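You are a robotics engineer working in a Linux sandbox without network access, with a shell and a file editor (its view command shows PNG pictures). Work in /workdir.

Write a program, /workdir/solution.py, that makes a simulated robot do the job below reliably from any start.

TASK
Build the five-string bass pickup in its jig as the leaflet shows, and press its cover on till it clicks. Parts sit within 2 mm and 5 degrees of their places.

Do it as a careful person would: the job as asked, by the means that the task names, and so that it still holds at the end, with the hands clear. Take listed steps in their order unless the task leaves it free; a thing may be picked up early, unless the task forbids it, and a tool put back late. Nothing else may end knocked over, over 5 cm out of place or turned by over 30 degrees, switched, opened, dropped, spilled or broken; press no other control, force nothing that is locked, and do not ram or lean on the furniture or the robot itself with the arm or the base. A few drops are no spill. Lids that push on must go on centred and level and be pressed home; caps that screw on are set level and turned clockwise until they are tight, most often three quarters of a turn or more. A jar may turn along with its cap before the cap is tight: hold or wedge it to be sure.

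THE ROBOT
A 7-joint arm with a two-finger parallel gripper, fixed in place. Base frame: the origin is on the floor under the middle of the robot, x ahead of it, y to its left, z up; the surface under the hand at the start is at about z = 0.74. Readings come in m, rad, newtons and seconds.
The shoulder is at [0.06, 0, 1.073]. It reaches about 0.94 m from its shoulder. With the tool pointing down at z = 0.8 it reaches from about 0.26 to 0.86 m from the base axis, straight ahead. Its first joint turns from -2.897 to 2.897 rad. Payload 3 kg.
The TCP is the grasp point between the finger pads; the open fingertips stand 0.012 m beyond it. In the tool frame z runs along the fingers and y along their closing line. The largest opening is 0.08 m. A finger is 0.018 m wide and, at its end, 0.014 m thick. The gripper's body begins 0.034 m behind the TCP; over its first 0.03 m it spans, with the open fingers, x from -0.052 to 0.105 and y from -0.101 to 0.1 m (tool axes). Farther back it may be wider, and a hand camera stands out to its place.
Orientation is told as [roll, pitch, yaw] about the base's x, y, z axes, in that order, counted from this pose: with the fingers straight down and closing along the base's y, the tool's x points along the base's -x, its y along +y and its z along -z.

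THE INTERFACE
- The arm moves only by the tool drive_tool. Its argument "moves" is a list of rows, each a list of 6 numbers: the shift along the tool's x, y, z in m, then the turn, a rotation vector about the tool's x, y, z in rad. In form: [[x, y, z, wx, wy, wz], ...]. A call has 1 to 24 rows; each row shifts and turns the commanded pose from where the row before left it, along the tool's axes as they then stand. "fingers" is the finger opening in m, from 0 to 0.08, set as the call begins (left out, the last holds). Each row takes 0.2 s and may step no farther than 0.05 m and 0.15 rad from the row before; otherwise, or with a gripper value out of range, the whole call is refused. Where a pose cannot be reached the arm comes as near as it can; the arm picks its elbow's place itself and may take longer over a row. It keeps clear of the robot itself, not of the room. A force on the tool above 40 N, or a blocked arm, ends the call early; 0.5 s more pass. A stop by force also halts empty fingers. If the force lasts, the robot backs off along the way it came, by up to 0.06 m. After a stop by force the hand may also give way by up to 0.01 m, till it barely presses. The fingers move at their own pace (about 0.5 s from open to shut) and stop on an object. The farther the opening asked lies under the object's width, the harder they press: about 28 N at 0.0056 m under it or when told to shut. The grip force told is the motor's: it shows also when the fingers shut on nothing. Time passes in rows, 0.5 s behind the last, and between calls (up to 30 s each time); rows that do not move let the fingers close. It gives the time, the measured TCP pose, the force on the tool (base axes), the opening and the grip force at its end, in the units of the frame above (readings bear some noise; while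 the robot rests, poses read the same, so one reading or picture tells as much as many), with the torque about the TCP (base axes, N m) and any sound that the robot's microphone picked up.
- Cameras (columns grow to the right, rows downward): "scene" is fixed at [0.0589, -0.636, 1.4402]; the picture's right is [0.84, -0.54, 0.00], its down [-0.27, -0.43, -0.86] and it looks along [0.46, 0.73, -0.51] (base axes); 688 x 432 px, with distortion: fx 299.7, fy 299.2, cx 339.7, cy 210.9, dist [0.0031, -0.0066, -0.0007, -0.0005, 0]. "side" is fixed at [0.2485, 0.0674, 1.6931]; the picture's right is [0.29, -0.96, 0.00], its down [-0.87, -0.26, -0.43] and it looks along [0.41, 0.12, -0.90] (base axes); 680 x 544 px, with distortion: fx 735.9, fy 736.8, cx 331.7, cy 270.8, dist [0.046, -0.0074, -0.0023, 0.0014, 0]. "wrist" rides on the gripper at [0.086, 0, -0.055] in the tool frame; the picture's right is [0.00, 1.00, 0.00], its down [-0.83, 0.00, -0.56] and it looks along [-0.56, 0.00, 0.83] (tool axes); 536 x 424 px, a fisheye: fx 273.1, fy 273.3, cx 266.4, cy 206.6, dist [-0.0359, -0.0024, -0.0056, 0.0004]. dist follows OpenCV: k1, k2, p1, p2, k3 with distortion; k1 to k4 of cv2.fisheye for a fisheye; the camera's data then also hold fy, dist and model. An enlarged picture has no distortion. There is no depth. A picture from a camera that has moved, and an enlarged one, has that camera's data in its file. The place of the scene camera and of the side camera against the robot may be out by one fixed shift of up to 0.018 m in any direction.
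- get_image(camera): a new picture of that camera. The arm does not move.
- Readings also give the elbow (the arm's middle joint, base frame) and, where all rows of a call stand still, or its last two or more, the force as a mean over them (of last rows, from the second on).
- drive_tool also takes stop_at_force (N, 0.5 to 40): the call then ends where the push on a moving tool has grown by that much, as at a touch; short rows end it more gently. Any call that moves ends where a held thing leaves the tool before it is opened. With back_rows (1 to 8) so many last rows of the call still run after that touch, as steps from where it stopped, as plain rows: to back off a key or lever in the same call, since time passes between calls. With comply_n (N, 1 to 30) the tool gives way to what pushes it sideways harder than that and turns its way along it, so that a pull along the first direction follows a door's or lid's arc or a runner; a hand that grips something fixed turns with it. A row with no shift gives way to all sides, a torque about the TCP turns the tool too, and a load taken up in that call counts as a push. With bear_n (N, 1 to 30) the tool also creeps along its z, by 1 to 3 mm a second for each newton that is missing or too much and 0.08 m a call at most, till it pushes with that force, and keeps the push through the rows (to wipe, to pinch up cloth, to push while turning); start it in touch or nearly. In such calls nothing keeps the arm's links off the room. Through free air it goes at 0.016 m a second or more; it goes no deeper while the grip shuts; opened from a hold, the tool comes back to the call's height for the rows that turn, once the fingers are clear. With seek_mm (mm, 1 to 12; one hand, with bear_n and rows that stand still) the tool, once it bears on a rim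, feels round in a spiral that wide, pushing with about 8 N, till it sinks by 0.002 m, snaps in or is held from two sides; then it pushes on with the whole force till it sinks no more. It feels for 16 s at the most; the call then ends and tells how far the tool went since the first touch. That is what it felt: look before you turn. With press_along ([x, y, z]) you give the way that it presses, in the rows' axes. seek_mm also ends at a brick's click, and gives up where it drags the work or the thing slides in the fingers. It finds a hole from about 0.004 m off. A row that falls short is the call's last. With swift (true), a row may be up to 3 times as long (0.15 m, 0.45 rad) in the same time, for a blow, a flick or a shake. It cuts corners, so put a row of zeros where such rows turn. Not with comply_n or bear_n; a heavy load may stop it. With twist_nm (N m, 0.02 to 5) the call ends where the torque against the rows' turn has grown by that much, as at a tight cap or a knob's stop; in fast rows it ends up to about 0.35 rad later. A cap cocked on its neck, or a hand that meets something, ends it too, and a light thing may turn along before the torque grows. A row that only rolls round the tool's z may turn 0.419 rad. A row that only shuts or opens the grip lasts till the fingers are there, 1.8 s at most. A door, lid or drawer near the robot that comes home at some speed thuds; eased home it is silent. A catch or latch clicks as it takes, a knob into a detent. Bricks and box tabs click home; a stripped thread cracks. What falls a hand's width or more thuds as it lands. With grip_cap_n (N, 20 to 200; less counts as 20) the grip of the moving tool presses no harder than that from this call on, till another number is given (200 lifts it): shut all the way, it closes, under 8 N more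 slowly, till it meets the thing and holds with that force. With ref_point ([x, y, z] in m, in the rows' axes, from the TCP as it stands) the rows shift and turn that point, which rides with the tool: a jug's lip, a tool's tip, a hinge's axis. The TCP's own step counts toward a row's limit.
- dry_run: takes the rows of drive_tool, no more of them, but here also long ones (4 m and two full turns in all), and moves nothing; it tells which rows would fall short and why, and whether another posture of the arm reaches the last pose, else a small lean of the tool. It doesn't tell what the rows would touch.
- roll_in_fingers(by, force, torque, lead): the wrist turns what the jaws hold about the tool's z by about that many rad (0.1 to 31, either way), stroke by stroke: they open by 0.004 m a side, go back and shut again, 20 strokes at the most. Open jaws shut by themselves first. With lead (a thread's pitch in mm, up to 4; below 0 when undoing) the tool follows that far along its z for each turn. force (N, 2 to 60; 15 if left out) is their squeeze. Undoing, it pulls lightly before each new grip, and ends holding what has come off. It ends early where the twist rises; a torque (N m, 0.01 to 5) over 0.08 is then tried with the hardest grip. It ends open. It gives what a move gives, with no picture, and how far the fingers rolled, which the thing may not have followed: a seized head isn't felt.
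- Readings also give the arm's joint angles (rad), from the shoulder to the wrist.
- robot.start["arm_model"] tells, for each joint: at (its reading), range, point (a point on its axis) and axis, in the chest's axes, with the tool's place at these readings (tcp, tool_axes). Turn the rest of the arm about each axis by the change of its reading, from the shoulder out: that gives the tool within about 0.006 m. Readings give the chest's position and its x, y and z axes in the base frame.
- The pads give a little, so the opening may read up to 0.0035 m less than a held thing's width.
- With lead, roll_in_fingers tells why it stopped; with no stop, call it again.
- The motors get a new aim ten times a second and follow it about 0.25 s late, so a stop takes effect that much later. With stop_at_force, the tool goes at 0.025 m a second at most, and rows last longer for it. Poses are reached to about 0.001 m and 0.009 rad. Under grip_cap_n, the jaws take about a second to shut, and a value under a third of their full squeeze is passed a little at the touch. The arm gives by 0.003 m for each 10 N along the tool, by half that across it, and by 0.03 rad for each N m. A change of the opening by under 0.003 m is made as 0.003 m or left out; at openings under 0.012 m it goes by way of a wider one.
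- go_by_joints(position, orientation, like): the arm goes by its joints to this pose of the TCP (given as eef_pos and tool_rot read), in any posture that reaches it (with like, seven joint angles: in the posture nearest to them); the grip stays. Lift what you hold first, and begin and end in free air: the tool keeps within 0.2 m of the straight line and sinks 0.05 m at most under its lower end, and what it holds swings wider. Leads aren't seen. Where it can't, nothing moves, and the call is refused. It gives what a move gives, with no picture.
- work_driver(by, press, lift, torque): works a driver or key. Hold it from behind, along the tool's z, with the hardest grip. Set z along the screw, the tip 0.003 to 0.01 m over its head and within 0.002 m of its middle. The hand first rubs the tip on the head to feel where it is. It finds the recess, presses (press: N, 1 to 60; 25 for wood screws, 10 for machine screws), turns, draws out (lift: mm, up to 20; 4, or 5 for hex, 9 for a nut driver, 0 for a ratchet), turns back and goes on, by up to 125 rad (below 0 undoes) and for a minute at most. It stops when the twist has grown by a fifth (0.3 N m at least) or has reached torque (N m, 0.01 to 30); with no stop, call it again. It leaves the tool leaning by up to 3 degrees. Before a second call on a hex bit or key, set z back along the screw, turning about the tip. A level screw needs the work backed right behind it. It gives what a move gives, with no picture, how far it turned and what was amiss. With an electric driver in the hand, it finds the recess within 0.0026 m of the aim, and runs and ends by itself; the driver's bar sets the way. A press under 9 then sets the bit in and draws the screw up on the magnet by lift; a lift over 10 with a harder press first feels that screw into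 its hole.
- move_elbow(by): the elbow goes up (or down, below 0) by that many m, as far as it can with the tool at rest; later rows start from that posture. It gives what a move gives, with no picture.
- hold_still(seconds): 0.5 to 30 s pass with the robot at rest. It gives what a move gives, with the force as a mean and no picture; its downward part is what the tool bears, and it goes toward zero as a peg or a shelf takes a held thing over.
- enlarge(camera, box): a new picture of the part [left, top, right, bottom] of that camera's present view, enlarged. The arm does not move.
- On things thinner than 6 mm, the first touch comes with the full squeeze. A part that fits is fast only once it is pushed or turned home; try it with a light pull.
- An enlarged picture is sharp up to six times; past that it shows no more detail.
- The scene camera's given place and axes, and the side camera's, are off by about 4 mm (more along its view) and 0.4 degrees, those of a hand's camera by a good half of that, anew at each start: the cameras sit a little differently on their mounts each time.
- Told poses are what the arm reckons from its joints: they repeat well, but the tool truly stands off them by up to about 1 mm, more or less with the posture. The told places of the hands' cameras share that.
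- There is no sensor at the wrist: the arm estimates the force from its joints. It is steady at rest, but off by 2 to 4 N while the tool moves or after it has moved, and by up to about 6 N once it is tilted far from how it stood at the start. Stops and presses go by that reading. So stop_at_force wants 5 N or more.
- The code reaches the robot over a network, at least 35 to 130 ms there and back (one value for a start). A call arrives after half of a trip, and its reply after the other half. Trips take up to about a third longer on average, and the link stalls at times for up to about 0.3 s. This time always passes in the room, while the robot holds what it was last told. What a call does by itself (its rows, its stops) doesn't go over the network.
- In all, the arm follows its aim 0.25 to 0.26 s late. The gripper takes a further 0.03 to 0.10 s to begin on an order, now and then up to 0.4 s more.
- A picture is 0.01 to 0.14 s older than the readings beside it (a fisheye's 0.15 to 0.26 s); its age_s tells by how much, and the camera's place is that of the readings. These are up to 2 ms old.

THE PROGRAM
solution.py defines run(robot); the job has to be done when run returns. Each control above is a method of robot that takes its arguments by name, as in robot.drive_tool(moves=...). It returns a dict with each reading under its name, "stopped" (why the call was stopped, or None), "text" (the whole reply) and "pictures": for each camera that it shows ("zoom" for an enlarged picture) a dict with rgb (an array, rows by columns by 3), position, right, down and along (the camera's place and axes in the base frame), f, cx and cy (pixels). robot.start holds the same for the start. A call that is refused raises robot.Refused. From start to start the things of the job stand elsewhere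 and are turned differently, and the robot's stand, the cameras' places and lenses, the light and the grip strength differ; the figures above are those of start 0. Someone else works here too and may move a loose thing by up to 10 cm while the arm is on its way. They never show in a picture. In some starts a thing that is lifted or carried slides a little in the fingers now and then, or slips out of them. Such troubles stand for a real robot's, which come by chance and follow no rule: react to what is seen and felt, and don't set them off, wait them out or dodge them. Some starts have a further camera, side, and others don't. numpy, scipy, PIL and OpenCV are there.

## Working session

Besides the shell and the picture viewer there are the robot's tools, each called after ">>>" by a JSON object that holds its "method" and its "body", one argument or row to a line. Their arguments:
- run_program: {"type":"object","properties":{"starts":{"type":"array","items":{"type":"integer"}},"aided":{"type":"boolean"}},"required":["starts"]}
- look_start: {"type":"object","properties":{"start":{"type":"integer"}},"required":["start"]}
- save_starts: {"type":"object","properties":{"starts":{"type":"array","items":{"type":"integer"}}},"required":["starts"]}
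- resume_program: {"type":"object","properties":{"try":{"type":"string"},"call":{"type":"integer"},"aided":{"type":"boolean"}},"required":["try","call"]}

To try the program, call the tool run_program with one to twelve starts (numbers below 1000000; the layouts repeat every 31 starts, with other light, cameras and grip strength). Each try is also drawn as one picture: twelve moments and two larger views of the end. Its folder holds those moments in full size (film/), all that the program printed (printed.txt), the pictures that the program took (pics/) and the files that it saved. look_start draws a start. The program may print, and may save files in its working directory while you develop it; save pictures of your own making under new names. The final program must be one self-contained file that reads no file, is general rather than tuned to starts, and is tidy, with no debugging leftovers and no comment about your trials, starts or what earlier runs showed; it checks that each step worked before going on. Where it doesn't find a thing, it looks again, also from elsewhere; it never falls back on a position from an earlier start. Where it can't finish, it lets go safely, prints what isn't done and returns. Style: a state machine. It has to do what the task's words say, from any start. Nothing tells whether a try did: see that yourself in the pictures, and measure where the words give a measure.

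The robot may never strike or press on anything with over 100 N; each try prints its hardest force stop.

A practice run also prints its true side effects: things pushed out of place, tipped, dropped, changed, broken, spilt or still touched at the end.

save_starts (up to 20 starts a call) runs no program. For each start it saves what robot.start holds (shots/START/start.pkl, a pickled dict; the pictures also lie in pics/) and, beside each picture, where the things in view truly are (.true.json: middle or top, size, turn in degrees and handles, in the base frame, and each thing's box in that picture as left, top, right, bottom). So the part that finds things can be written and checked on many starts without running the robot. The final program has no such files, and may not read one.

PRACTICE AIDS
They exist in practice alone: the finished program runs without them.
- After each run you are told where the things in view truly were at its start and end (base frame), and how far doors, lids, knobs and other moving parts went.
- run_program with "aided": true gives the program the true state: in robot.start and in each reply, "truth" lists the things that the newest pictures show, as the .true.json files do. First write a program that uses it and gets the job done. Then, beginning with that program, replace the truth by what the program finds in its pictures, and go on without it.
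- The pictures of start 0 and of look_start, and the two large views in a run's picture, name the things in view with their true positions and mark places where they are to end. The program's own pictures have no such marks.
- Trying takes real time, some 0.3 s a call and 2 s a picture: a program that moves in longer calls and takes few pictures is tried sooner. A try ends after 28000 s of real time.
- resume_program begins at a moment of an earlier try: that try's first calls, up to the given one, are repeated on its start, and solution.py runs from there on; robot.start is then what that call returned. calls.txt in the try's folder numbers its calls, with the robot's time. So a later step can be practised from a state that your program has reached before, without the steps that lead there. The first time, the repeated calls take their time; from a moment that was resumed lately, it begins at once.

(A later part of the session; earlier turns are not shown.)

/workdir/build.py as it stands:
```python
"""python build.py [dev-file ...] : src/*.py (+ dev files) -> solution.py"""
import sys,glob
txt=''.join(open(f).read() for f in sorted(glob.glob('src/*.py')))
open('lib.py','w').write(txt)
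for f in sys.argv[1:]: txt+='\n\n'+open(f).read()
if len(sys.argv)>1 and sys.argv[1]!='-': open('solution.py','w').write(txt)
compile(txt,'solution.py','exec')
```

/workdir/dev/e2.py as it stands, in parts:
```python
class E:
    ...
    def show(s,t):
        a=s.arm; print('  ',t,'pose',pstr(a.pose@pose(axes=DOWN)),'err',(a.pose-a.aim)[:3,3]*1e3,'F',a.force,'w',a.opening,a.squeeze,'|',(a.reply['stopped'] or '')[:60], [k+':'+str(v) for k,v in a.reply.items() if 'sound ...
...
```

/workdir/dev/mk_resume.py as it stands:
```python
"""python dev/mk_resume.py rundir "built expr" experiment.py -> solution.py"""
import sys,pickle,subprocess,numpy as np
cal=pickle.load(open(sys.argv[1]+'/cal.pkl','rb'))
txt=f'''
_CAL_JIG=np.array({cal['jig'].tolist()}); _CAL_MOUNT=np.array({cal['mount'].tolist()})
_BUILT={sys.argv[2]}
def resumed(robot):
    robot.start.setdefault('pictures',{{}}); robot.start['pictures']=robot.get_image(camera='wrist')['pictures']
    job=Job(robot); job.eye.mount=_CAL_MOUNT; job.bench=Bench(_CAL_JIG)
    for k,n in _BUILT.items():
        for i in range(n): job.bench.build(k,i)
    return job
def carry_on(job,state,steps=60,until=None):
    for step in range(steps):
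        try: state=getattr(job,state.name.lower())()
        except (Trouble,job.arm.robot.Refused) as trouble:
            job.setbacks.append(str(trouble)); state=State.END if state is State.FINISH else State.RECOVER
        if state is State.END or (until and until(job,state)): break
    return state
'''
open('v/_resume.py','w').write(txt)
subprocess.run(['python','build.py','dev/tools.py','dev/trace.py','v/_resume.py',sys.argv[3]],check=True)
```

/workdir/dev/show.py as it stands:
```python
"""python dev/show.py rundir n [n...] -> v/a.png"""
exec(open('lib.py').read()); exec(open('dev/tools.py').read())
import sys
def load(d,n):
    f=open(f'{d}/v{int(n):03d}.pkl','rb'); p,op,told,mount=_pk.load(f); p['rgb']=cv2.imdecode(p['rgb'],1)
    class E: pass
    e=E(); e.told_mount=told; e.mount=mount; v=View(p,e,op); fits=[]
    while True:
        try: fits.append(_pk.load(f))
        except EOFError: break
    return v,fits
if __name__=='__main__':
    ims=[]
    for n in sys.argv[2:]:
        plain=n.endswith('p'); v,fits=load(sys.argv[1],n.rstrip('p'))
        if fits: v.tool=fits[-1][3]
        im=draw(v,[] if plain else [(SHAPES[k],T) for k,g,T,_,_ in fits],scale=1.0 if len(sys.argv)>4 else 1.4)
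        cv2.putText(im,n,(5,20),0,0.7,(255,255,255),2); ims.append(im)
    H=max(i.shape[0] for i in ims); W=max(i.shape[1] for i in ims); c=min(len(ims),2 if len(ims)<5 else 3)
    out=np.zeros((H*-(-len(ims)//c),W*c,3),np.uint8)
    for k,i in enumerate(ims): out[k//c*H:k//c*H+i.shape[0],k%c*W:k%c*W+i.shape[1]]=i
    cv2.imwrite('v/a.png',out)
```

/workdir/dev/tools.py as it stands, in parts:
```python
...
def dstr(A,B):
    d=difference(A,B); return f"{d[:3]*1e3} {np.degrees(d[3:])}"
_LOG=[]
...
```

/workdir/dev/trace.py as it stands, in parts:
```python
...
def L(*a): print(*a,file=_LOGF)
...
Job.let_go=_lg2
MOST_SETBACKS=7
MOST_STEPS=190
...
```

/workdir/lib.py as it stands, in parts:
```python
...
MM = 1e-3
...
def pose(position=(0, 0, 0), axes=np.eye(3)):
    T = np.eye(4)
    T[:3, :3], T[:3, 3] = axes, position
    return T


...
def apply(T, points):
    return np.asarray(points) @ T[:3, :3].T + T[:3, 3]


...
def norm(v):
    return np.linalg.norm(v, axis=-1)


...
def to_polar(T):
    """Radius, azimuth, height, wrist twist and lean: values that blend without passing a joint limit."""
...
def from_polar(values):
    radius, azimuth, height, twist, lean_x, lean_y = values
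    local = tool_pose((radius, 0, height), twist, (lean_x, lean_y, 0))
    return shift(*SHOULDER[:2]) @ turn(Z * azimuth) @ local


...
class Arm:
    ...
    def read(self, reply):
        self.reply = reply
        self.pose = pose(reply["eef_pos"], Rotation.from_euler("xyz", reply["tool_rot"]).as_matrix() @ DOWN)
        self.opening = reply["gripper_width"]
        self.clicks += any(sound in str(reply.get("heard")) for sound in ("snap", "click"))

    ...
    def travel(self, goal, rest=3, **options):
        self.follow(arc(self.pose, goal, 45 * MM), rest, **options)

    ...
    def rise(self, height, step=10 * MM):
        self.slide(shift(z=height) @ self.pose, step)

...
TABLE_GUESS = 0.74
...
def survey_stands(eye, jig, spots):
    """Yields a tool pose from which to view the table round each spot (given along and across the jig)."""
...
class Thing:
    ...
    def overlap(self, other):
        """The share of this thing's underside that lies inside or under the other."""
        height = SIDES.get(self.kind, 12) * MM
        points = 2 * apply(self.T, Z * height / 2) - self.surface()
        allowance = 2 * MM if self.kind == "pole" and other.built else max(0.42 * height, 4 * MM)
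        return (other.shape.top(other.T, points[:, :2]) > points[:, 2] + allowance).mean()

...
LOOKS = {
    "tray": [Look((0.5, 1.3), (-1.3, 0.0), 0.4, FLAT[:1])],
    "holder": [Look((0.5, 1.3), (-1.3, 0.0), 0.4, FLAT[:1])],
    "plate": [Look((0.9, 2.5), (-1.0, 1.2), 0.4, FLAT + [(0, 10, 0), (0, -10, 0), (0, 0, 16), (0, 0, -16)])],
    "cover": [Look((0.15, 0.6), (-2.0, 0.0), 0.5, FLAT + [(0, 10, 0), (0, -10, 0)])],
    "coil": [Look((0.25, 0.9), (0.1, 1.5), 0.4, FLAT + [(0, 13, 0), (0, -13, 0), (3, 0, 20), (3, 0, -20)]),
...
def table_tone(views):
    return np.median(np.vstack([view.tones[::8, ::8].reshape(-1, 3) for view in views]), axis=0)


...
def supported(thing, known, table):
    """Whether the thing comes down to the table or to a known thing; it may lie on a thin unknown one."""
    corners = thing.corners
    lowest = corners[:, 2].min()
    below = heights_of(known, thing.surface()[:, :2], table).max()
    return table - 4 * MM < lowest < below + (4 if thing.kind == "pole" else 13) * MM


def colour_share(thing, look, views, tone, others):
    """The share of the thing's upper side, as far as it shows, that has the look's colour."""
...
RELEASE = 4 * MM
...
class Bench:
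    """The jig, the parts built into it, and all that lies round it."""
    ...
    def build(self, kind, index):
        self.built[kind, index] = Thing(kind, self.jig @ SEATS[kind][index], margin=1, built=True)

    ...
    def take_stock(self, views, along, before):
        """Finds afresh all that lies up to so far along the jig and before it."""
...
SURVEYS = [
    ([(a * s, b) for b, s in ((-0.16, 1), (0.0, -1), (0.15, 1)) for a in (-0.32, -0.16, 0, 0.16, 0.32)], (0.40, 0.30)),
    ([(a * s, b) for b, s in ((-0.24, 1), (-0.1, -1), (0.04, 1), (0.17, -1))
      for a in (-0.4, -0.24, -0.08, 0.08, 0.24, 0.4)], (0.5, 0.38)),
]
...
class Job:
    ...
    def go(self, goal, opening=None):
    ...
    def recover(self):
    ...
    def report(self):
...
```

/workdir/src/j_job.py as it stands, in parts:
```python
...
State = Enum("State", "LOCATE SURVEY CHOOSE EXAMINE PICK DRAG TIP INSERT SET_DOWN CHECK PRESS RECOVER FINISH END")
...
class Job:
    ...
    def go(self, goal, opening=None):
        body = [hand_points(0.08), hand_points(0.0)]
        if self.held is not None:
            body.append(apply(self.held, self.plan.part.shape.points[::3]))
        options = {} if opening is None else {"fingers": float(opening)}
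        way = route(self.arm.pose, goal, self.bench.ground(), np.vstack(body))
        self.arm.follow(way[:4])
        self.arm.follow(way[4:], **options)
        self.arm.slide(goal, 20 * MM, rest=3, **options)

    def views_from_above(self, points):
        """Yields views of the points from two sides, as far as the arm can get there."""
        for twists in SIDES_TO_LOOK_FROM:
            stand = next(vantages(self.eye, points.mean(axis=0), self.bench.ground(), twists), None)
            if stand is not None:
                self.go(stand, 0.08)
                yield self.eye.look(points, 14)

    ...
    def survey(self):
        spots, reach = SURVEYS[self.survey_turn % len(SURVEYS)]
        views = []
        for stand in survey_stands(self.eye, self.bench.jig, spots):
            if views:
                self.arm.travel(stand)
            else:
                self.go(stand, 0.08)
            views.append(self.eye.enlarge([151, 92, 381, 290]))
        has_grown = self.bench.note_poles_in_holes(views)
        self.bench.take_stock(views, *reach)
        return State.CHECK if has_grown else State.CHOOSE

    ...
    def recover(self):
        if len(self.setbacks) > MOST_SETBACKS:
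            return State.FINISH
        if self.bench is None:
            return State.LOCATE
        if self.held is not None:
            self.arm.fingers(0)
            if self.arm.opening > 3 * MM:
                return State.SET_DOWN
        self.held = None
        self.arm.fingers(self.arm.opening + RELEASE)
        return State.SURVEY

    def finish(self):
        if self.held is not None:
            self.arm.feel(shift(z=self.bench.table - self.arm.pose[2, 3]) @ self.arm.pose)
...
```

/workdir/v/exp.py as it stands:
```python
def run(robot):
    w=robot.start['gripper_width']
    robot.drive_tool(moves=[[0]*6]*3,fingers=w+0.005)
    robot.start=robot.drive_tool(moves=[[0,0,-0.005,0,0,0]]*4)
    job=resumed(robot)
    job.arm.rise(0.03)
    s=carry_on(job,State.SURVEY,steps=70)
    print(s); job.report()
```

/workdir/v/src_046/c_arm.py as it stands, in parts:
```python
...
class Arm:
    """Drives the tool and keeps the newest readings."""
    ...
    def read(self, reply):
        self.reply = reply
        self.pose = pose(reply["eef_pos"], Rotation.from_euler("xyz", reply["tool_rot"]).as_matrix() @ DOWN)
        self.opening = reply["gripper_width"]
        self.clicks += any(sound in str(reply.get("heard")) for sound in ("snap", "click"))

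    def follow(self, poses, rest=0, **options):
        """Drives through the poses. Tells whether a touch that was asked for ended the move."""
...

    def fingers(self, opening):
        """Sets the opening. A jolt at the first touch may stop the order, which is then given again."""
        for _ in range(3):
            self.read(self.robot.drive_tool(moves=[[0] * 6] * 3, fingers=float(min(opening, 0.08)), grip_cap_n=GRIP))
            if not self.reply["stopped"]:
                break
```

```bash
cd /workdir && cat > dev/t_286b.py <<'EOF'
exec(open('dev/show.py').read().split("if __name__")[0])
d='runs/049_start286'; jig=_pk.load(open(d+'/cal.pkl','rb'))['jig']
_ft=fit_thing; cnt=[0]
def fit_thing(kind,guess,views,table,others,reaches=(5,3,2)):
    t=_ft(kind,guess,views,table,others,reaches); cnt[0]+=1
    if kind=='pole' and norm(t.middle-[0.584,-0.258,0.786])<0.012: print('     cand',cnt[0],apply(guess,t.shape.middle)*1e3,t.middle*1e3,round(t.agreement,2),'tilt %.0f'%np.degrees(np.arccos(min(1,t.T[2,2]))),'supp',supported(t,others,table),'col %.2f'%colour_share(t,LOOKS['pole'][1],views,table_tone(allv),others),'ov %.2f'%max(t.overlap(o) for o in others))
    return t
for first in (26,43,60,77,94,111):
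    be=Bench(jig); cnt[0]=0
    for kind,c in dict(plate=1,magnet=2,coil=2,pole=8).items():
        for i in range(c): be.build(kind,i)
    allv=[load(d,k)[0] for k in range(first,first+17)]; _LOG.clear()
    be.take_stock(allv,0.4,0.3); print(first,cnt)
    for t in be.loose[1:]: print('   ',t.kind,t.middle*1e3,f'{t.agreement:.2f}',t.on_table)
EOF
python dev/t_286b.py
```

```text
     cand 46 [ 588.88 -257.08  780.68] [ 588.89 -256.62  780.25] 0.31 tilt 0 supp True col 1.00 ov 1.00
     cand 48 [ 580.03 -261.35  777.56] [ 579.98 -261.62  778.05] 0.4 tilt 0 supp True col 0.99 ov 1.00
     cand 62 [ 584.   -258.75  784.78] [ 583.83 -258.79  785.62] 0.53 tilt 90 supp True col 1.00 ov 0.00
     cand 74 [ 585.18 -248.61  786.37] [ 585.44 -248.98  788.6 ] 0.24 tilt 86 supp True col 0.95 ov 0.00
26 [79]
    pole [ 417.83 -540.69  748.54] 0.63 True
    pole [ 583.83 -258.79  785.62] 0.53 False
     cand 50 [ 579.99 -260.96  776.09] [ 579.88 -261.14  776.3 ] 0.39 tilt 0 supp True col 0.99 ov 1.00
     cand 59 [ 583.82 -258.59  784.  ] [ 583.94 -258.91  785.29] 0.58 tilt 90 supp True col 1.00 ov 0.00
     cand 70 [ 587.91 -249.69  780.82] [ 587.92 -249.7   780.43] 0.39 tilt 69 supp True col 0.95 ov 0.93
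43 [76]
    pole [ 417.77 -540.65  748.54] 0.64 True
    pole [ 583.94 -258.91  785.29] 0.58 False
     cand 45 [ 589.1  -257.06  776.6 ] [ 589.08 -257.1   775.69] 0.28 tilt 0 supp True col 0.99 ov 1.00
     cand 50 [ 579.98 -261.53  777.69] [ 580.   -261.59  777.81] 0.4 tilt 0 supp True col 0.99 ov 1.00
     cand 61 [ 584.81 -258.3   781.08] [ 584.86 -259.19  781.83] 0.45 tilt 84 supp True col 0.98 ov 0.88
60 [78]
    pole [ 417.93 -540.73  748.54] 0.64 True
     cand 46 [ 589.05 -257.08  777.26] [ 589.46 -257.08  777.91] 0.32 tilt 0 supp True col 1.00 ov 1.00
     cand 50 [ 580.01 -261.42  777.22] [ 579.89 -261.65  778.06] 0.39 tilt 0 supp True col 0.98 ov 1.00
     cand 63 [ 583.97 -258.48  783.85] [ 583.65 -258.75  785.69] 0.53 tilt 87 supp True col 1.00 ov 0.00
     cand 73 [ 585.17 -248.68  786.  ] [ 585.41 -248.89  788.77] 0.22 tilt 84 supp True col 0.96 ov 0.00
77 [80]
    pole [ 417.91 -540.75  748.54] 0.60 True
    pole [ 583.65 -258.75  785.69] 0.53 False
     cand 46 [ 580.01 -261.41  776.86] [ 579.75 -261.67  778.01] 0.4 tilt 0 supp True col 1.00 ov 1.00
     cand 47 [ 589.5  -257.08  777.65] [ 589.78 -257.03  777.71] 0.31 tilt 0 supp True col 1.00 ov 1.00
     cand 62 [ 584.67 -259.11  782.11] [ 584.25 -259.69  783.76] 0.48 tilt 90 supp True col 0.98 ov 0.59
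94 [79]
    pole [ 418.16 -540.72  748.54] 0.63 True
     cand 46 [ 589.34 -257.01  777.05] [ 589.78 -256.94  777.62] 0.32 tilt 0 supp True col 1.00 ov 1.00
     cand 49 [ 580.01 -260.92  776.99] [ 579.93 -261.17  777.23] 0.38 tilt 0 supp True col 0.98 ov 1.00
     cand 61 [ 584.39 -259.21  784.48] [ 584.35 -259.08  784.81] 0.51 tilt 88 supp True col 0.99 ov 0.10
     cand 78 [ 584.34 -259.1   784.8 ] [ 583.93 -258.87  785.75] 0.59 tilt 87 supp True col 1.00 ov 0.00
111 [78]
    pole [ 417.73 -540.67  748.54] 0.64 True
    pole [ 583.93 -258.87  785.75] 0.59 False
```

```bash
cd /workdir && python - <<'EOF'
def sub(f,a,b):
    s=open(f).read(); assert s.count(a)==1,(f,a,s.count(a)); open(f,'w').write(s.replace(a,b))
J='src/j_job.py'
sub(J,'''        has_grown = self.bench.note''','''        if self.bench.built:
            views += self.views_from_above(self.bench.frame.corners)
        has_grown = self.bench.note''')
EOF
sed -i 's/^MOST_SETBACKS=7/MOST_SETBACKS=9/' dev/trace.py
sed -i 's/steps=70/steps=90/' v/exp.py; python dev/mk_resume.py runs/046_start286 "dict(plate=1,magnet=2,coil=2,pole=9)" v/exp.py
```

```text
(no output)
```

>>> {"method": "resume_program", "body": {
  "try": "runs/046_start286",
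  "call": 472
}}

```text
start 286: the program ran to its end; ended at 919 s after 124 calls; force stops 0; side effects: none; picture: runs/050_start286/film.png
truly, at the start (base frame, m): brass baseplate middle [0.484, -0.217, 0.748], turned 129.0 degrees; bar magnet middle [0.47, -0.058, 0.743], turned 107.0 degrees; pickup coil middle [0.771, -0.091, 0.75], turned 157.0 degrees; bar magnet middle [0.599, -0.013, 0.758], turned -51.0 degrees; pickup coil middle [0.787, 0.013, 0.758], turned 74.0 degrees; steel pole middle [0.761, -0.216, 0.748], turned 159.0 degrees; steel pole middle [0.706, -0.524, 0.748], turned 35.0 degrees; steel pole middle [0.477, -0.579, 0.748], turned 100.0 degrees; steel pole middle [0.676, -0.321, 0.748], turned 96.0 degrees; steel pole middle [0.451, -0.412, 0.748], turned 152.0 degrees; steel pole middle [0.792, -0.476, 0.748], turned -113.0 degrees; steel pole middle [0.733, -0.246, 0.748], turned -143.0 degrees; steel pole middle [0.707, -0.197, 0.748], turned -147.0 degrees; steel pole middle [0.695, -0.163, 0.748], turned -140.0 degrees; steel pole middle [0.515, -0.346, 0.748], turned 159.0 degrees; pickup cover middle [0.734, -0.355, 0.75], turned -85.0 degrees
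truly, at the end (base frame, m): brass baseplate middle [0.598, -0.24, 0.77], turned -90.0 degrees; pickup coil middle [0.609, -0.24, 0.776], turned -90.0 degrees; pickup coil middle [0.586, -0.24, 0.776], turned 90.0 degrees; steel pole middle [0.586, -0.205, 0.778], turned 158.0 degrees; steel pole middle [0.477, -0.579, 0.748], turned 100.0 degrees; steel pole middle [0.609, -0.205, 0.778], turned 110.0 degrees; steel pole middle [0.586, -0.222, 0.778], turned -165.0 degrees; steel pole middle [0.582, -0.259, 0.786], turned -69.0 degrees; steel pole middle [0.609, -0.223, 0.778], turned -114.0 degrees; steel pole middle [0.609, -0.24, 0.778], turned -111.0 degrees; pickup cover middle [0.734, -0.355, 0.75], turned -85.0 degrees; pole holder middle [0.573, -0.43, 0.746], turned -90.0 degrees; block battery middle [0.568, -0.665, 0.749], turned -82.0 degrees; knurled nut middle [0.658, -0.665, 0.744], turned -90.0 degrees; circuit board middle [0.603, -0.755, 0.769], turned -90.0 degrees; board rest middle [0.603, -0.755, 0.747], turned -90.0 degrees
T[survey c13] the arm fell short of its way
T[survey c25] the arm fell short of its way
T[survey c37] the arm fell short of its way
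T[survey c49] the arm fell short of its way
T[survey c61] the arm fell short of its way
T[survey c73] the arm fell short of its way
T[survey c85] the arm fell short of its way
T[survey c97] the arm fell short of its way
T[survey c109] the arm fell short of its way
T[survey c121] the arm fell short of its way
calls 122 clock 919 clicks 0
State.END
Not done: 1 x pole not fitted, 1 x cover not fitted, the cover has not clicked
Last trouble: the arm fell short of its way
```

```bash
cd /workdir && head -24 runs/050_start286/log.txt | cut -c1-330; head -3 runs/049_start286/log.txt; grep -c EXTRA runs/049_start286/log.txt; grep -l "fell short" runs/*/printed.txt
```

```text
== survey call2 t756 
      EXTRA {'out of reach, approached as far as the arm can': 'row 2 (row 2: joint 1 at its end (1 is at the shoulder); short by 0.018 m and 0.0 rad)'} [1.7, -1.7, 1.6] [ 409.4 -463.1  991.4]
   TROUBLE the arm fell short of its way
== recover call13 t770 
      fingers 84.0 -> 80.0 z 991.6 grip 0.1
== survey call14 t771 
      EXTRA {'out of reach, approached as far as the arm can': 'row 2 (row 2: joint 1 at its end (1 is at the shoulder); short by 0.017 m and 0.0 rad)'} [0.2, -1.2, 1.6] [ 408.5 -464.1  991.8]
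   TROUBLE the arm fell short of its way
== recover call25 t787 
      fingers 84.0 -> 80.0 z 991.7 grip 0.0
== survey call26 t788 
      EXTRA {'out of reach, approached as far as the arm can': 'row 2 (row 2: joint 1 at its end (1 is at the shoulder); short by 0.016 m and 0.0 rad)'} [0.9, -0.7, 2.3] [ 408.8 -464.4  992.1]
   TROUBLE the arm fell short of its way
== recover call37 t803 
      fingers 84.0 -> 80.0 z 992.1 grip 0.0
== survey call38 t804 
      EXTRA {'out of reach, approached as far as the arm can': 'row 2 (row 2: joint 1 at its end (1 is at the shoulder); short by 0.017 m and 0.0 rad)'} [1.2, -1.5, 1.6] [ 410.5 -464.4  992.4]
   TROUBLE the arm fell short of its way
== recover call49 t820 
      fingers 84.0 -> 80.0 z 992.3 grip 0.1
== survey call50 t822 
      EXTRA {'out of reach, approached as far as the arm can': 'row 2 (row 2: joint 1 at its end (1 is at the shoulder); short by 0.017 m and 0.0 rad)'} [1.2, 0.7, 1.6] [ 409.8 -464.2  991.5]
   TROUBLE the arm fell short of its way
== recover call61 t837 
== survey call2 t756 
      fit pole v[7, 12, 8] [-0.28 -1.27 -0.53] [ 1.12 -0.22 -0.  ] 0.82
    tray [665.68 -18.49 747.54] 0.74 True 
0
runs/050_start286/printed.txt
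```

View /workdir/runs/050_start286/film.png

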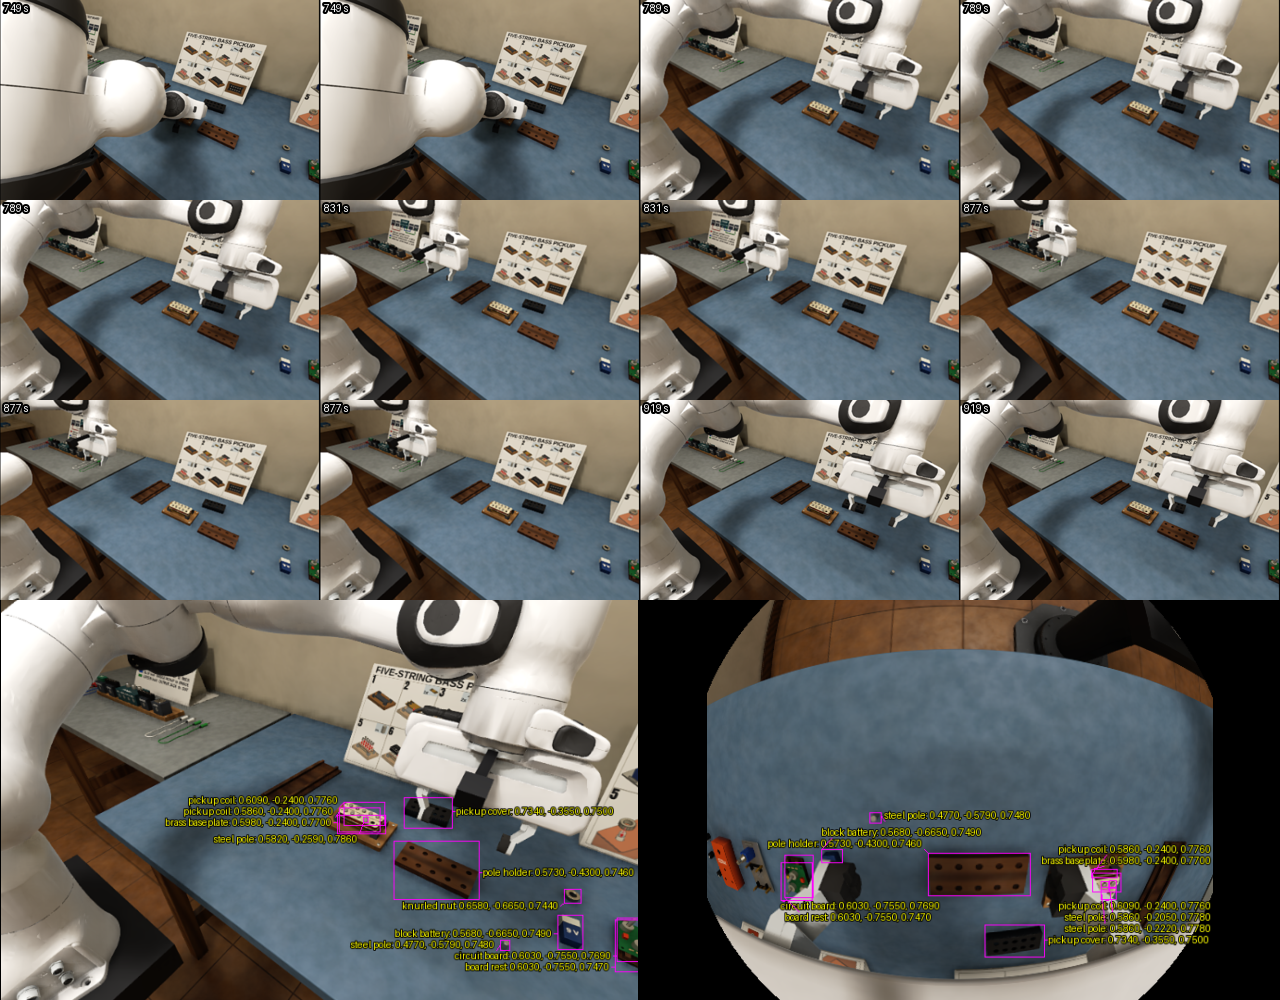

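```bash
cd /workdir && python - <<'EOF'
import pickle,glob
f=sorted(glob.glob('shots/*/start.pkl'))[0]; s=pickle.load(open(f,'rb'))
print([k for k in s]); print(s['arm_model']); print({k:v for k,v in s.items() if 'joint' in k or 'elbow' in k})
EOF
grep -n "go_by_joints\|move_elbow" -r src dev v/*.py | head
```

```text
['stopped', 'text', 'clock', 'eef_pos', 'tool_rot', 'wrist_force', 'ft_torque', 'gripper_width', 'finger_force', 'joint angles', 'elbow', 'chest position', 'chest axes', 'pictures', 'arm_model']
{'at': [1.09624, -0.18396, 0.00995, 2.4274, 0.00227, 0.89832, 1.10462], 'range': [[-2.86234, 2.86234], [-1.72788, 1.72788], [-2.86234, 2.86234], [0.10472, 3.03687], [-2.86234, 2.86234], [-0.57596, 3.12414], [-3.64774, 2.07694]], 'point': [[0.06, 0.0, 0.0], [0.06, 0.0, 0.0], [0.0336, -0.0514, 0.3107], [0.0699, 0.0211, 0.3258], [0.2279, 0.3354, 0.151], [0.2279, 0.3354, 0.151], [0.2675, 0.414, 0.044]], 'axis': [[0.0, 0.0, 1.0], [-0.8895, 0.457, 0.0], [-0.0836, -0.1627, 0.9831], [-0.8939, 0.4483, -0.0018], [0.3517, 0.6987, -0.6231], [-0.8933, 0.4495, -0.0001], [0.0, -0.0001, -1.0]], 'slides': [False, False, False, False, False, False, False], 'tcp': [0.2675, 0.414, -0.056], 'tool_axes': [[-1.0, 0.0, 0.0], [0.0, 1.0, -0.0001], [0.0, -0.0001, -1.0]]}
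{'joint angles': [1.096, -0.183, 0.01, 2.428, 0.002, 0.899, 1.105], 'elbow': [0.07, 0.0209, 1.3989]}
```

```bash
cd /workdir && cat > v/exp.py <<'EOF'
def run(robot):
    w=robot.start['gripper_width']
    robot.drive_tool(moves=[[0]*6]*3,fingers=w+0.005)
    robot.start=robot.drive_tool(moves=[[0,0,-0.005,0,0,0]]*4)
    job=resumed(robot); arm=job.arm
    def show(tag): print(tag,round(arm.reply['clock']),np.array(arm.reply['joint angles']),'elbow',np.array(arm.reply['elbow']),'polar',to_polar(arm.pose))
    show('start'); arm.rise(0.03)
    stands=list(survey_stands(job.eye,job.bench.jig,SURVEYS[0][0]))
    job.go(stands[0],0.08); show('s0')
    for s in stands[1:5]:
        try: arm.travel(s); show('s')
        except Trouble as t: show('short')
    home=from_polar([0.42,to_polar(arm.pose)[1]*0.5,1.05,0,0,0])
    arm.travel(home); show('home')
    r=robot.move_elbow(by=0.3); arm.read(r); print(r['text'][:300]); show('elbow')
    az=to_polar(arm.pose)[1]
    r=robot.go_by_joints(position=list(arm.reply['eef_pos']),orientation=list(arm.reply['tool_rot']),like=[az,0,0,2.1,0,1.0,az]); arm.read(r); print(r['text'][:300]); show('joints')
    for k in range(2):
      for s in stands:
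        try: arm.travel(s); show('s')
        except Trouble as t: show('short')
EOF
python dev/mk_resume.py runs/046_start286 "dict(plate=1,magnet=2,coil=2,pole=9)" v/exp.py
```

```text
(no output)
```

>>> {"method": "resume_program", "body": {
  "try": "runs/046_start286",
  "call": 472
}}

```text
start 286: the program ran to its end; ended at 838 s after 44 calls; force stops 0; side effects: none; picture: runs/051_start286/film.png
truly, at the start (base frame, m): brass baseplate middle [0.484, -0.217, 0.748], turned 129.0 degrees; bar magnet middle [0.47, -0.058, 0.743], turned 107.0 degrees; pickup coil middle [0.771, -0.091, 0.75], turned 157.0 degrees; bar magnet middle [0.599, -0.013, 0.758], turned -51.0 degrees; pickup coil middle [0.787, 0.013, 0.758], turned 74.0 degrees; steel pole middle [0.761, -0.216, 0.748], turned 159.0 degrees; steel pole middle [0.706, -0.524, 0.748], turned 35.0 degrees; steel pole middle [0.477, -0.579, 0.748], turned 100.0 degrees; steel pole middle [0.676, -0.321, 0.748], turned 96.0 degrees; steel pole middle [0.451, -0.412, 0.748], turned 152.0 degrees; steel pole middle [0.792, -0.476, 0.748], turned -113.0 degrees; steel pole middle [0.733, -0.246, 0.748], turned -143.0 degrees; steel pole middle [0.707, -0.197, 0.748], turned -147.0 degrees; steel pole middle [0.695, -0.163, 0.748], turned -140.0 degrees; steel pole middle [0.515, -0.346, 0.748], turned 159.0 degrees; pickup cover middle [0.734, -0.355, 0.75], turned -85.0 degrees
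truly, at the end (base frame, m): brass baseplate middle [0.598, -0.24, 0.77], turned -90.0 degrees; pickup coil middle [0.609, -0.24, 0.776], turned -90.0 degrees; pickup coil middle [0.586, -0.24, 0.776], turned 90.0 degrees; steel pole middle [0.586, -0.205, 0.778], turned 158.0 degrees; steel pole middle [0.586, -0.24, 0.778], turned 106.0 degrees; steel pole middle [0.477, -0.579, 0.748], turned 100.0 degrees; steel pole middle [0.609, -0.205, 0.778], turned 110.0 degrees; steel pole middle [0.586, -0.222, 0.778], turned -165.0 degrees; steel pole middle [0.582, -0.259, 0.786], turned -69.0 degrees; steel pole middle [0.609, -0.258, 0.778], turned -113.0 degrees; steel pole middle [0.609, -0.223, 0.778], turned -114.0 degrees; steel pole middle [0.609, -0.24, 0.778], turned -111.0 degrees; steel pole middle [0.609, -0.276, 0.778], turned -156.0 degrees; pickup cover middle [0.734, -0.355, 0.75], turned -85.0 degrees; block battery middle [0.568, -0.665, 0.749], turned -82.0 degrees; knurled nut middle [0.658, -0.665, 0.744], turned -90.0 degrees
7  0.17  0.32  2.03 -0.01  1.26  0.16] elbow [0.19 0.   1.37] polar [ 0.51  0.15  0.99 -0.15  0.05  0.31]
s 797 [-0.13  0.65  0.33  1.32 -0.14  1.51  0.2 ] elbow [ 0.31 -0.01  1.28] polar [ 0.66  0.11  0.99 -0.12  0.04  0.31]
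s 799 [-0.29  0.65  0.25  1.31 -0.17  1.52 -0.03] elbow [ 0.31 -0.05  1.28] polar [ 0.66 -0.13  0.99  0.12 -0.04  0.31]
s 801 [-0.42  0.8   0.16  1.04 -0.2   1.61 -0.27] elbow [ 0.32 -0.1   1.24] polar [ 0.7  -0.36  0.99  0.35 -0.11  0.3 ]
s 803 [-0.65  0.81  0.16  1.06 -0.2   1.42 -0.49] elbow [ 0.29 -0.16  1.23] polar [ 0.74 -0.58  0.98  0.58 -0.09  0.13]
s 805 [-0.95  0.84  0.2   1.16 -0.04  1.05 -0.81] elbow [ 0.24 -0.23  1.22] polar [ 0.78 -0.8   0.95  0.8   0.11 -0.11]
s 810 [-0.41 -0.36  0.59  2.57  0.26  1.2  -0.01] elbow [0.04 0.06 1.39] polar [ 0.36  0.22  0.99 -0.23  0.07  0.3 ]
s 812 [-0.62 -0.32  0.41  2.56  0.05  1.19 -0.27] elbow [0.06 0.04 1.4 ] polar [ 0.35 -0.23  0.99  0.23 -0.08  0.31]
s 814 [-0.77 -0.12  0.22  2.39 -0.15  1.14 -0.47] elbow [ 0.1  -0.02  1.4 ] polar [ 0.42 -0.61  0.99  0.61 -0.18  0.25]
s 816 [-0.87  0.15  0.08  2.05 -0.26  1.17 -0.66] elbow [ 0.15 -0.1   1.37] polar [ 0.53 -0.86  0.99  0.86 -0.24  0.2 ]
s 818 [-0.99  0.52  0.04  1.51 -0.28  1.31 -0.84] elbow [ 0.19 -0.19  1.3 ] polar [ 0.66 -1.02  0.99  1.02 -0.27  0.17]
s 820 [-0.91  0.75  0.09  1.16 -0.19  1.35 -0.79] elbow [ 0.23 -0.21  1.25] polar [ 0.73 -0.88  0.98  0.88 -0.12  0.11]
s 822 [-0.74  0.53  0.15  1.5  -0.25  1.38 -0.52] elbow [ 0.24 -0.15  1.3 ] polar [ 0.65 -0.67  0.99  0.67 -0.19  0.24]
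s 824 [-0.62  0.29  0.23  1.86 -0.19  1.3  -0.31] elbow [ 0.21 -0.08  1.35] polar [ 0.56 -0.45  0.99  0.45 -0.14  0.29]
s 826 [-0.46  0.17  0.33  2.03 -0.1   1.27 -0.08] elbow [ 0.19 -0.03  1.37] polar [ 0.51 -0.16  0.99  0.16 -0.05  0.31]
s 828 [-0.28  0.17  0.43  2.04 -0.02  1.26  0.17] elbow [ 0.19 -0.    1.37] polar [ 0.51  0.15  0.99 -0.16  0.05  0.31]
s 830 [-0.19  0.67  0.42  1.32 -0.2   1.51  0.23] elbow [ 0.32 -0.02  1.27] polar [ 0.66  0.12  0.99 -0.12  0.03  0.31]
s 832 [-0.36  0.66  0.34  1.31 -0.22  1.53 -0.01] elbow [ 0.31 -0.06  1.27] polar [ 0.66 -0.13  0.99  0.13 -0.04  0.32]
s 834 [-0.49  0.8   0.28  1.06 -0.28  1.61 -0.23] elbow [ 0.32 -0.11  1.24] polar [ 0.7  -0.36  0.99  0.35 -0.11  0.29]
s 836 [-0.69  0.83  0.23  1.04 -0.25  1.44 -0.47] elbow [ 0.29 -0.17  1.23] polar [ 0.74 -0.58  0.98  0.58 -0.09  0.14]
s 838 [-1.03  0.85  0.31  1.17 -0.13  1.04 -0.77] elbow [ 0.23 -0.23  1.22] polar [ 0.78 -0.8   0.95  0.8   0.12 -0.11]
```

```bash
cd /workdir && head -24 runs/051_start286/printed.txt | cut -c1-330; cat runs/051_start286/log.txt | head | cut -c1-300
```

```text
start 755 [-1.72  1.09  1.03  2.4  -0.03 -0.22 -1.38] elbow [ 0.08 -0.31  1.18] polar [ 0.57 -0.48  0.81  0.74  0.6  -0.65]
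s0 762 [-2.23  0.39  2.44  2.56 -0.17  1.2   0.37] elbow [ 0.06 -0.08  1.39] polar [ 0.35  0.22  0.99 -0.23  0.07  0.31]
s 764 [-2.45  0.46  2.27  2.55 -0.39  1.26  0.12] elbow [ 0.03 -0.11  1.38] polar [ 0.36 -0.24  0.99  0.23 -0.08  0.3 ]
s 766 [-2.5   0.31  1.99  2.38 -0.45  1.23 -0.23] elbow [ 0.05 -0.1   1.38] polar [ 0.42 -0.61  0.99  0.61 -0.18  0.25]
s 768 [-2.76 -0.47  1.87  2.05  0.22  1.17 -1.01] elbow [ 0.24 -0.01  1.34] polar [ 0.53 -0.86  0.99  0.86 -0.24  0.21]
short 770 [-2.86 -1.1   1.62  1.81  0.81  1.46 -1.44] elbow [0.35 0.   1.21] polar [ 0.58 -0.93  0.99  0.92 -0.25  0.19]
home 772 [-1.93 -1.24  1.14  2.41  1.04  1.59 -0.82] elbow [0.23 0.24 1.21] polar [ 0.42 -0.46  1.05  0.01  0.    0.  ]
clock: 774.2
eef_pos: [0.4349, -0.1869, 1.0499]
tool_rot: [0.0, 0.0, -0.461]
wrist_force: [1.7, -1.7, 2.3]
ft_torque: [0.21, 0.09, -0.03]
gripper_width: 0.08
finger_force: 0.1
joint angles: [-0.923, -0.401, 0.44, 2.51, 0.197, 1.009, -0.161]
elbow: [0.0549, 0.0649, 1.3932]
out of reach, approached as
elbow 774 [-0.92 -0.4   0.44  2.51  0.2   1.01 -0.16] elbow [0.05 0.06 1.39] polar [ 0.42 -0.46  1.05  0.    0.    0.  ]
clock: 775.4
eef_pos: [0.435, -0.1867, 1.0504]
tool_rot: [0.0, 0.0, -0.459]
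wrist_force: [2.2, -2.0, 0.7]
ft_torque: [0.3, 0.09, 0.01]
gripper_width: 0.08
      EXTRA {'out of reach, approached as far as the arm can': 'row 2 (row 2: joint 1 at its end (1 is at the shoulder); short by 0.018 m and 0.0 rad)'} [1.5, -0.4, 1.5] [ 409.6 -464.   991.2]
      EXTRA {'out of reach, approached as far as the arm can': 'row 1'} [1.7, -1.7, 2.3] [ 434.9 -186.9 1049.9]
```

```bash
cd /workdir && grep "^joints\|^s 7[78]" runs/051_start286/printed.txt | head -4; cat > v/exp.py <<'EOF'
def run(robot):
    w=robot.start['gripper_width']
    robot.drive_tool(moves=[[0]*6]*3,fingers=w+0.005)
    robot.start=robot.drive_tool(moves=[[0,0,-0.005,0,0,0]]*4)
    job=resumed(robot); arm=job.arm
    def show(tag): print(tag,round(arm.reply['clock'],1),np.array(arm.reply['joint angles']),'elbow',np.array(arm.reply['elbow']),'tcp',arm.pose[:3,3]*1e3)
    show('start'); arm.rise(0.03)
    stands=list(survey_stands(job.eye,job.bench.jig,SURVEYS[0][0]))
    job.go(stands[0],0.08); show('s0')
    r=robot.move_elbow(by=0.3); arm.read(r); show('elbow')
    arm.travel(stands[1]); show('s1')
    r=robot.move_elbow(by=0.3); arm.read(r); show('elbow')
    az=to_polar(arm.pose)[1]
    r=robot.go_by_joints(position=list(arm.reply['eef_pos']),orientation=list(arm.reply['tool_rot']),like=[az,0,0,2.1,0,1.0,az]); arm.read(r); show('joints')
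    arm.travel(from_polar([0.57,-0.48,0.86,0.74,0.5,-0.55])); show('lean')
    r=robot.move_elbow(by=0.3); arm.read(r); show('elbow')
    arm.travel(from_polar([0.57,-0.48,0.86,0.74,-0.55,-0.3])); show('lean')
    r=robot.move_elbow(by=0.3); arm.read(r); show('elbow')
    job.go(stands[0],0.08); show('s0')
EOF
python dev/mk_resume.py runs/046_start286 "dict(plate=1,magnet=2,coil=2,pole=9)" v/exp.py
```

```text
joints 775 [-0.67 -0.37  0.2   2.51  0.09  1.   -0.07] elbow [0.04 0.04 1.4 ] polar [ 0.42 -0.46  1.05  0.    0.    0.  ]
s 778 [-0.3  -0.34  0.48  2.56  0.21  1.2   0.03] elbow [0.04 0.05 1.39] polar [ 0.35  0.22  0.99 -0.22  0.07  0.31]
s 780 [-0.5  -0.31  0.29  2.57  0.02  1.18 -0.25] elbow [0.05 0.03 1.4 ] polar [ 0.35 -0.24  0.99  0.24 -0.07  0.31]
s 782 [-0.66 -0.12  0.11  2.39 -0.17  1.15 -0.46] elbow [ 0.1  -0.02  1.4 ] polar [ 0.42 -0.61  0.99  0.61 -0.18  0.26]
```

>>> {"method": "resume_program", "body": {
  "try": "runs/046_start286",
  "call": 472
}}

```text
start 286: the program ran to its end; ended at 787 s after 18 calls; force stops 0; side effects: none; picture: runs/052_start286/film.png
truly, at the start (base frame, m): brass baseplate middle [0.484, -0.217, 0.748], turned 129.0 degrees; bar magnet middle [0.47, -0.058, 0.743], turned 107.0 degrees; pickup coil middle [0.771, -0.091, 0.75], turned 157.0 degrees; bar magnet middle [0.599, -0.013, 0.758], turned -51.0 degrees; pickup coil middle [0.787, 0.013, 0.758], turned 74.0 degrees; steel pole middle [0.761, -0.216, 0.748], turned 159.0 degrees; steel pole middle [0.706, -0.524, 0.748], turned 35.0 degrees; steel pole middle [0.477, -0.579, 0.748], turned 100.0 degrees; steel pole middle [0.676, -0.321, 0.748], turned 96.0 degrees; steel pole middle [0.451, -0.412, 0.748], turned 152.0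 degrees; steel pole middle [0.792, -0.476, 0.748], turned -113.0 degrees; steel pole middle [0.733, -0.246, 0.748], turned -143.0 degrees; steel pole middle [0.707, -0.197, 0.748], turned -147.0 degrees; steel pole middle [0.695, -0.163, 0.748], turned -140.0 degrees; steel pole middle [0.515, -0.346, 0.748], turned 159.0 degrees; pickup cover middle [0.734, -0.355, 0.75], turned -85.0 degrees
truly, at the end (base frame, m): brass baseplate middle [0.598, -0.24, 0.77], turned -90.0 degrees; pickup coil middle [0.609, -0.24, 0.776], turned -90.0 degrees; pickup coil middle [0.586, -0.24, 0.776], turned 90.0 degrees; steel pole middle [0.586, -0.205, 0.778], turned 158.0 degrees; steel pole middle [0.586, -0.24, 0.778], turned 106.0 degrees; steel pole middle [0.477, -0.579, 0.748], turned 100.0 degrees; steel pole middle [0.609, -0.205, 0.778], turned 110.0 degrees; steel pole middle [0.586, -0.222, 0.778], turned -165.0 degrees; steel pole middle [0.582, -0.259, 0.786], turned -69.0 degrees; steel pole middle [0.609, -0.258, 0.778], turned -113.0 degrees; steel pole middle [0.609, -0.223, 0.778], turned -114.0 degrees; steel pole middle [0.609, -0.24, 0.778], turned -111.0 degrees; steel pole middle [0.609, -0.276, 0.778], turned -156.0 degrees; pickup cover middle [0.734, -0.355, 0.75], turned -85.0 degrees; coil rest middle [0.666, -0.017, 0.747], turned -97.0 degrees
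start 754.7 [-1.72  1.09  1.03  2.4  -0.03 -0.22 -1.38] elbow [ 0.08 -0.31  1.18] tcp [ 562.7 -263.9  813.3]
s0 762.2 [-2.23  0.39  2.44  2.56 -0.17  1.2   0.37] elbow [ 0.06 -0.08  1.39] tcp [405.5  78.2 991.8]
elbow 763.2 [-2.42  0.35  2.62  2.57 -0.1   1.19  0.3 ] elbow [ 0.06 -0.06  1.4 ] tcp [405.4  78.  991.8]
s1 765.2 [-2.43  0.47  2.25  2.55 -0.39  1.26  0.12] elbow [ 0.03 -0.11  1.38] tcp [405.7 -83.2 993. ]
elbow 766.4 [-2.78  0.35  2.58  2.56 -0.24  1.21 -0.02] elbow [ 0.04 -0.06  1.39] tcp [405.7 -83.5 992.8]
joints 771.8 [-0.17 -0.3  -0.04  2.56 -0.08  1.18 -0.16] elbow [ 0.05 -0.    1.4 ] tcp [405.5 -82.9 992.6]
lean 774.8 [-0.34  0.36 -0.18  2.25  1.7   0.55 -2.3 ] elbow [ 0.23 -0.08  1.34] tcp [ 566.3 -263.3  860.1]
elbow 775.6 [-0.34  0.36 -0.18  2.25  1.7   0.55 -2.3 ] elbow [ 0.23 -0.08  1.34] tcp [ 566.4 -263.3  860.2]
lean 778.4 [ 0.82  0.93 -1.11  2.27  0.57  0.34 -0.85] elbow [0.3  0.15 1.23] tcp [ 565.6 -263.3  859.8]
elbow 781.1 [-0.17  0.38 -0.24  2.21 -1.07  0.56  0.28] elbow [ 0.25 -0.05  1.34] tcp [ 565.9 -264.   860.3]
s0 787.0 [ 0.06 -0.3   0.13  2.56  0.1   1.19  0.12] elbow [0.05 0.01 1.4 ] tcp [406.1  77.3 991.6]
```

```bash
cd /workdir && python - <<'EOF'
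def sub(f,a,b):
    s=open(f).read(); assert s.count(a)==1,(f,a,s.count(a)); open(f,'w').write(s.replace(a,b))
J='src/j_job.py'; A='src/c_arm.py'
sub(A,'''        self.opening = reply["gripper_width"]
''','''        self.opening = reply["gripper_width"]
        self.upper_arm_twist = abs(reply["joint angles"][2])
''')
sub(A,'''    def fingers(self, opening):''','''    def raise_elbow(self):
        """Leaning poses swing the elbow out to the side, and it does not come back by itself."""
        if self.upper_arm_twist > 0.8:
            self.read(self.robot.move_elbow(by=0.3))

    def unwind(self):
        """Takes the plainest posture for the present pose, which has to be in free air."""
        _, azimuth, _, twist, _, _ = to_polar(self.pose)
        like = [float(angle) for angle in (azimuth, 0, 0, 2.3, 0, 1, -twist)]
        self.read(self.robot.go_by_joints(position=self.reply["eef_pos"], orientation=self.reply["tool_rot"], like=like))

    def fingers(self, opening):''')
sub(J,'''        self.arm.follow(way[:4])
''','''        self.arm.follow(way[:4])
        self.arm.raise_elbow()
''')
sub(J,'''            return State.LOCATE
        if self.held is not None:
            self.arm.fingers(0)
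            if self.arm.opening > 3 * MM:
                return State.SET_DOWN
        self.held = None
        self.arm.fingers(self.arm.opening + RELEASE)
        return State.SURVEY
''','''            return State.LOCATE
        if self.held is not None:
            self.arm.fingers(0)
        if self.held is None or self.arm.opening < 3 * MM:
            self.held = None
            self.arm.fingers(self.arm.opening + RELEASE)
        if self.arm.upper_arm_twist > 1.4:
            self.go(from_polar([0.4, to_polar(self.arm.pose)[1], TABLE_GUESS + 0.26, 0, 0, 0]))
            self.arm.unwind()
        return State.SURVEY if self.held is None else State.SET_DOWN
''')
EOF
awk 'length>120 {print FILENAME": "$0}' src/*.py; grep "^joints" runs/05[12]_start286/printed.txt; grep "^elbow\|^home\|^s " runs/051_start286/printed.txt | head -12
```

```text
src/c_arm.py:         self.read(self.robot.go_by_joints(position=self.reply["eef_pos"], orientation=self.reply["tool_rot"], like=like))
runs/051_start286/printed.txt:joints 775 [-0.67 -0.37  0.2   2.51  0.09  1.   -0.07] elbow [0.04 0.04 1.4 ] polar [ 0.42 -0.46  1.05  0.    0.    0.  ]
runs/052_start286/printed.txt:joints 771.8 [-0.17 -0.3  -0.04  2.56 -0.08  1.18 -0.16] elbow [ 0.05 -0.    1.4 ] tcp [405.5 -82.9 992.6]
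s 764 [-2.45  0.46  2.27  2.55 -0.39  1.26  0.12] elbow [ 0.03 -0.11  1.38] polar [ 0.36 -0.24  0.99  0.23 -0.08  0.3 ]
s 766 [-2.5   0.31  1.99  2.38 -0.45  1.23 -0.23] elbow [ 0.05 -0.1   1.38] polar [ 0.42 -0.61  0.99  0.61 -0.18  0.25]
s 768 [-2.76 -0.47  1.87  2.05  0.22  1.17 -1.01] elbow [ 0.24 -0.01  1.34] polar [ 0.53 -0.86  0.99  0.86 -0.24  0.21]
home 772 [-1.93 -1.24  1.14  2.41  1.04  1.59 -0.82] elbow [0.23 0.24 1.21] polar [ 0.42 -0.46  1.05  0.01  0.    0.  ]
elbow: [0.0549, 0.0649, 1.3932]
elbow 774 [-0.92 -0.4   0.44  2.51  0.2   1.01 -0.16] elbow [0.05 0.06 1.39] polar [ 0.42 -0.46  1.05  0.    0.    0.  ]
elbow: [0.039, 0.0369, 1.3971]
s 778 [-0.3  -0.34  0.48  2.56  0.21  1.2   0.03] elbow [0.04 0.05 1.39] polar [ 0.35  0.22  0.99 -0.22  0.07  0.31]
s 780 [-0.5  -0.31  0.29  2.57  0.02  1.18 -0.25] elbow [0.05 0.03 1.4 ] polar [ 0.35 -0.24  0.99  0.24 -0.07  0.31]
s 782 [-0.66 -0.12  0.11  2.39 -0.17  1.15 -0.46] elbow [ 0.1  -0.02  1.4 ] polar [ 0.42 -0.61  0.99  0.61 -0.18  0.26]
s 784 [-0.76  0.15 -0.03  2.05 -0.24  1.17 -0.68] elbow [ 0.15 -0.09  1.37] polar [ 0.53 -0.86  0.99  0.87 -0.24  0.2 ]
s 786 [-0.92  0.53 -0.04  1.51 -0.24  1.3  -0.87] elbow [ 0.2  -0.18  1.31] polar [ 0.66 -1.02  0.99  1.02 -0.26  0.17]
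```

```bash
cd /workdir && python - <<'EOF'
def sub(f,a,b):
    s=open(f).read(); assert s.count(a)==1,(f,a,s.count(a)); open(f,'w').write(s.replace(a,b))
A='src/c_arm.py'
sub(A,'''        self.read(self.robot.go_by_joints(position=self.reply["eef_pos"], orientation=self.reply["tool_rot"], like=like))
''','''        position, orientation = self.reply["eef_pos"], self.reply["tool_rot"]
        self.read(self.robot.go_by_joints(position=position, orientation=orientation, like=like))
''')
EOF
cat >> dev/trace.py <<'EOF'
_re=Arm.raise_elbow
def _re2(self):
    a=self.reply['joint angles']; p=self.pose; _re(self)
    if a is not self.reply['joint angles']: L('      elbow',np.array(a),np.array(self.reply['joint angles']),dstr(p,self.pose)); print('elbow',end=' ')
Arm.raise_elbow=_re2
EOF
cat > v/exp.py <<'EOF'
def run(robot):
    w=robot.start['gripper_width']
    robot.drive_tool(moves=[[0]*6]*3,fingers=w+0.005)
    robot.start=robot.drive_tool(moves=[[0,0,-0.005,0,0,0]]*4)
    job=resumed(robot); arm=job.arm
    arm.rise(0.03)
    stands=list(survey_stands(job.eye,job.bench.jig,SURVEYS[0][0]))
    Arm.raise_elbow=lambda s:None
    job.go(stands[0],0.08)
    try:
        for s in stands[1:5]: arm.travel(s)
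    except Trouble as t: print('short',arm.reply['joint angles'])
    Arm.raise_elbow=_re2
    s=job.recover(); print(s,arm.reply['joint angles'])
    s=carry_on(job,s,steps=90)
    print(s); job.report()
EOF
python dev/mk_resume.py runs/046_start286 "dict(plate=1,magnet=2,coil=2,pole=9)" v/exp.py
```

```text
(no output)
```

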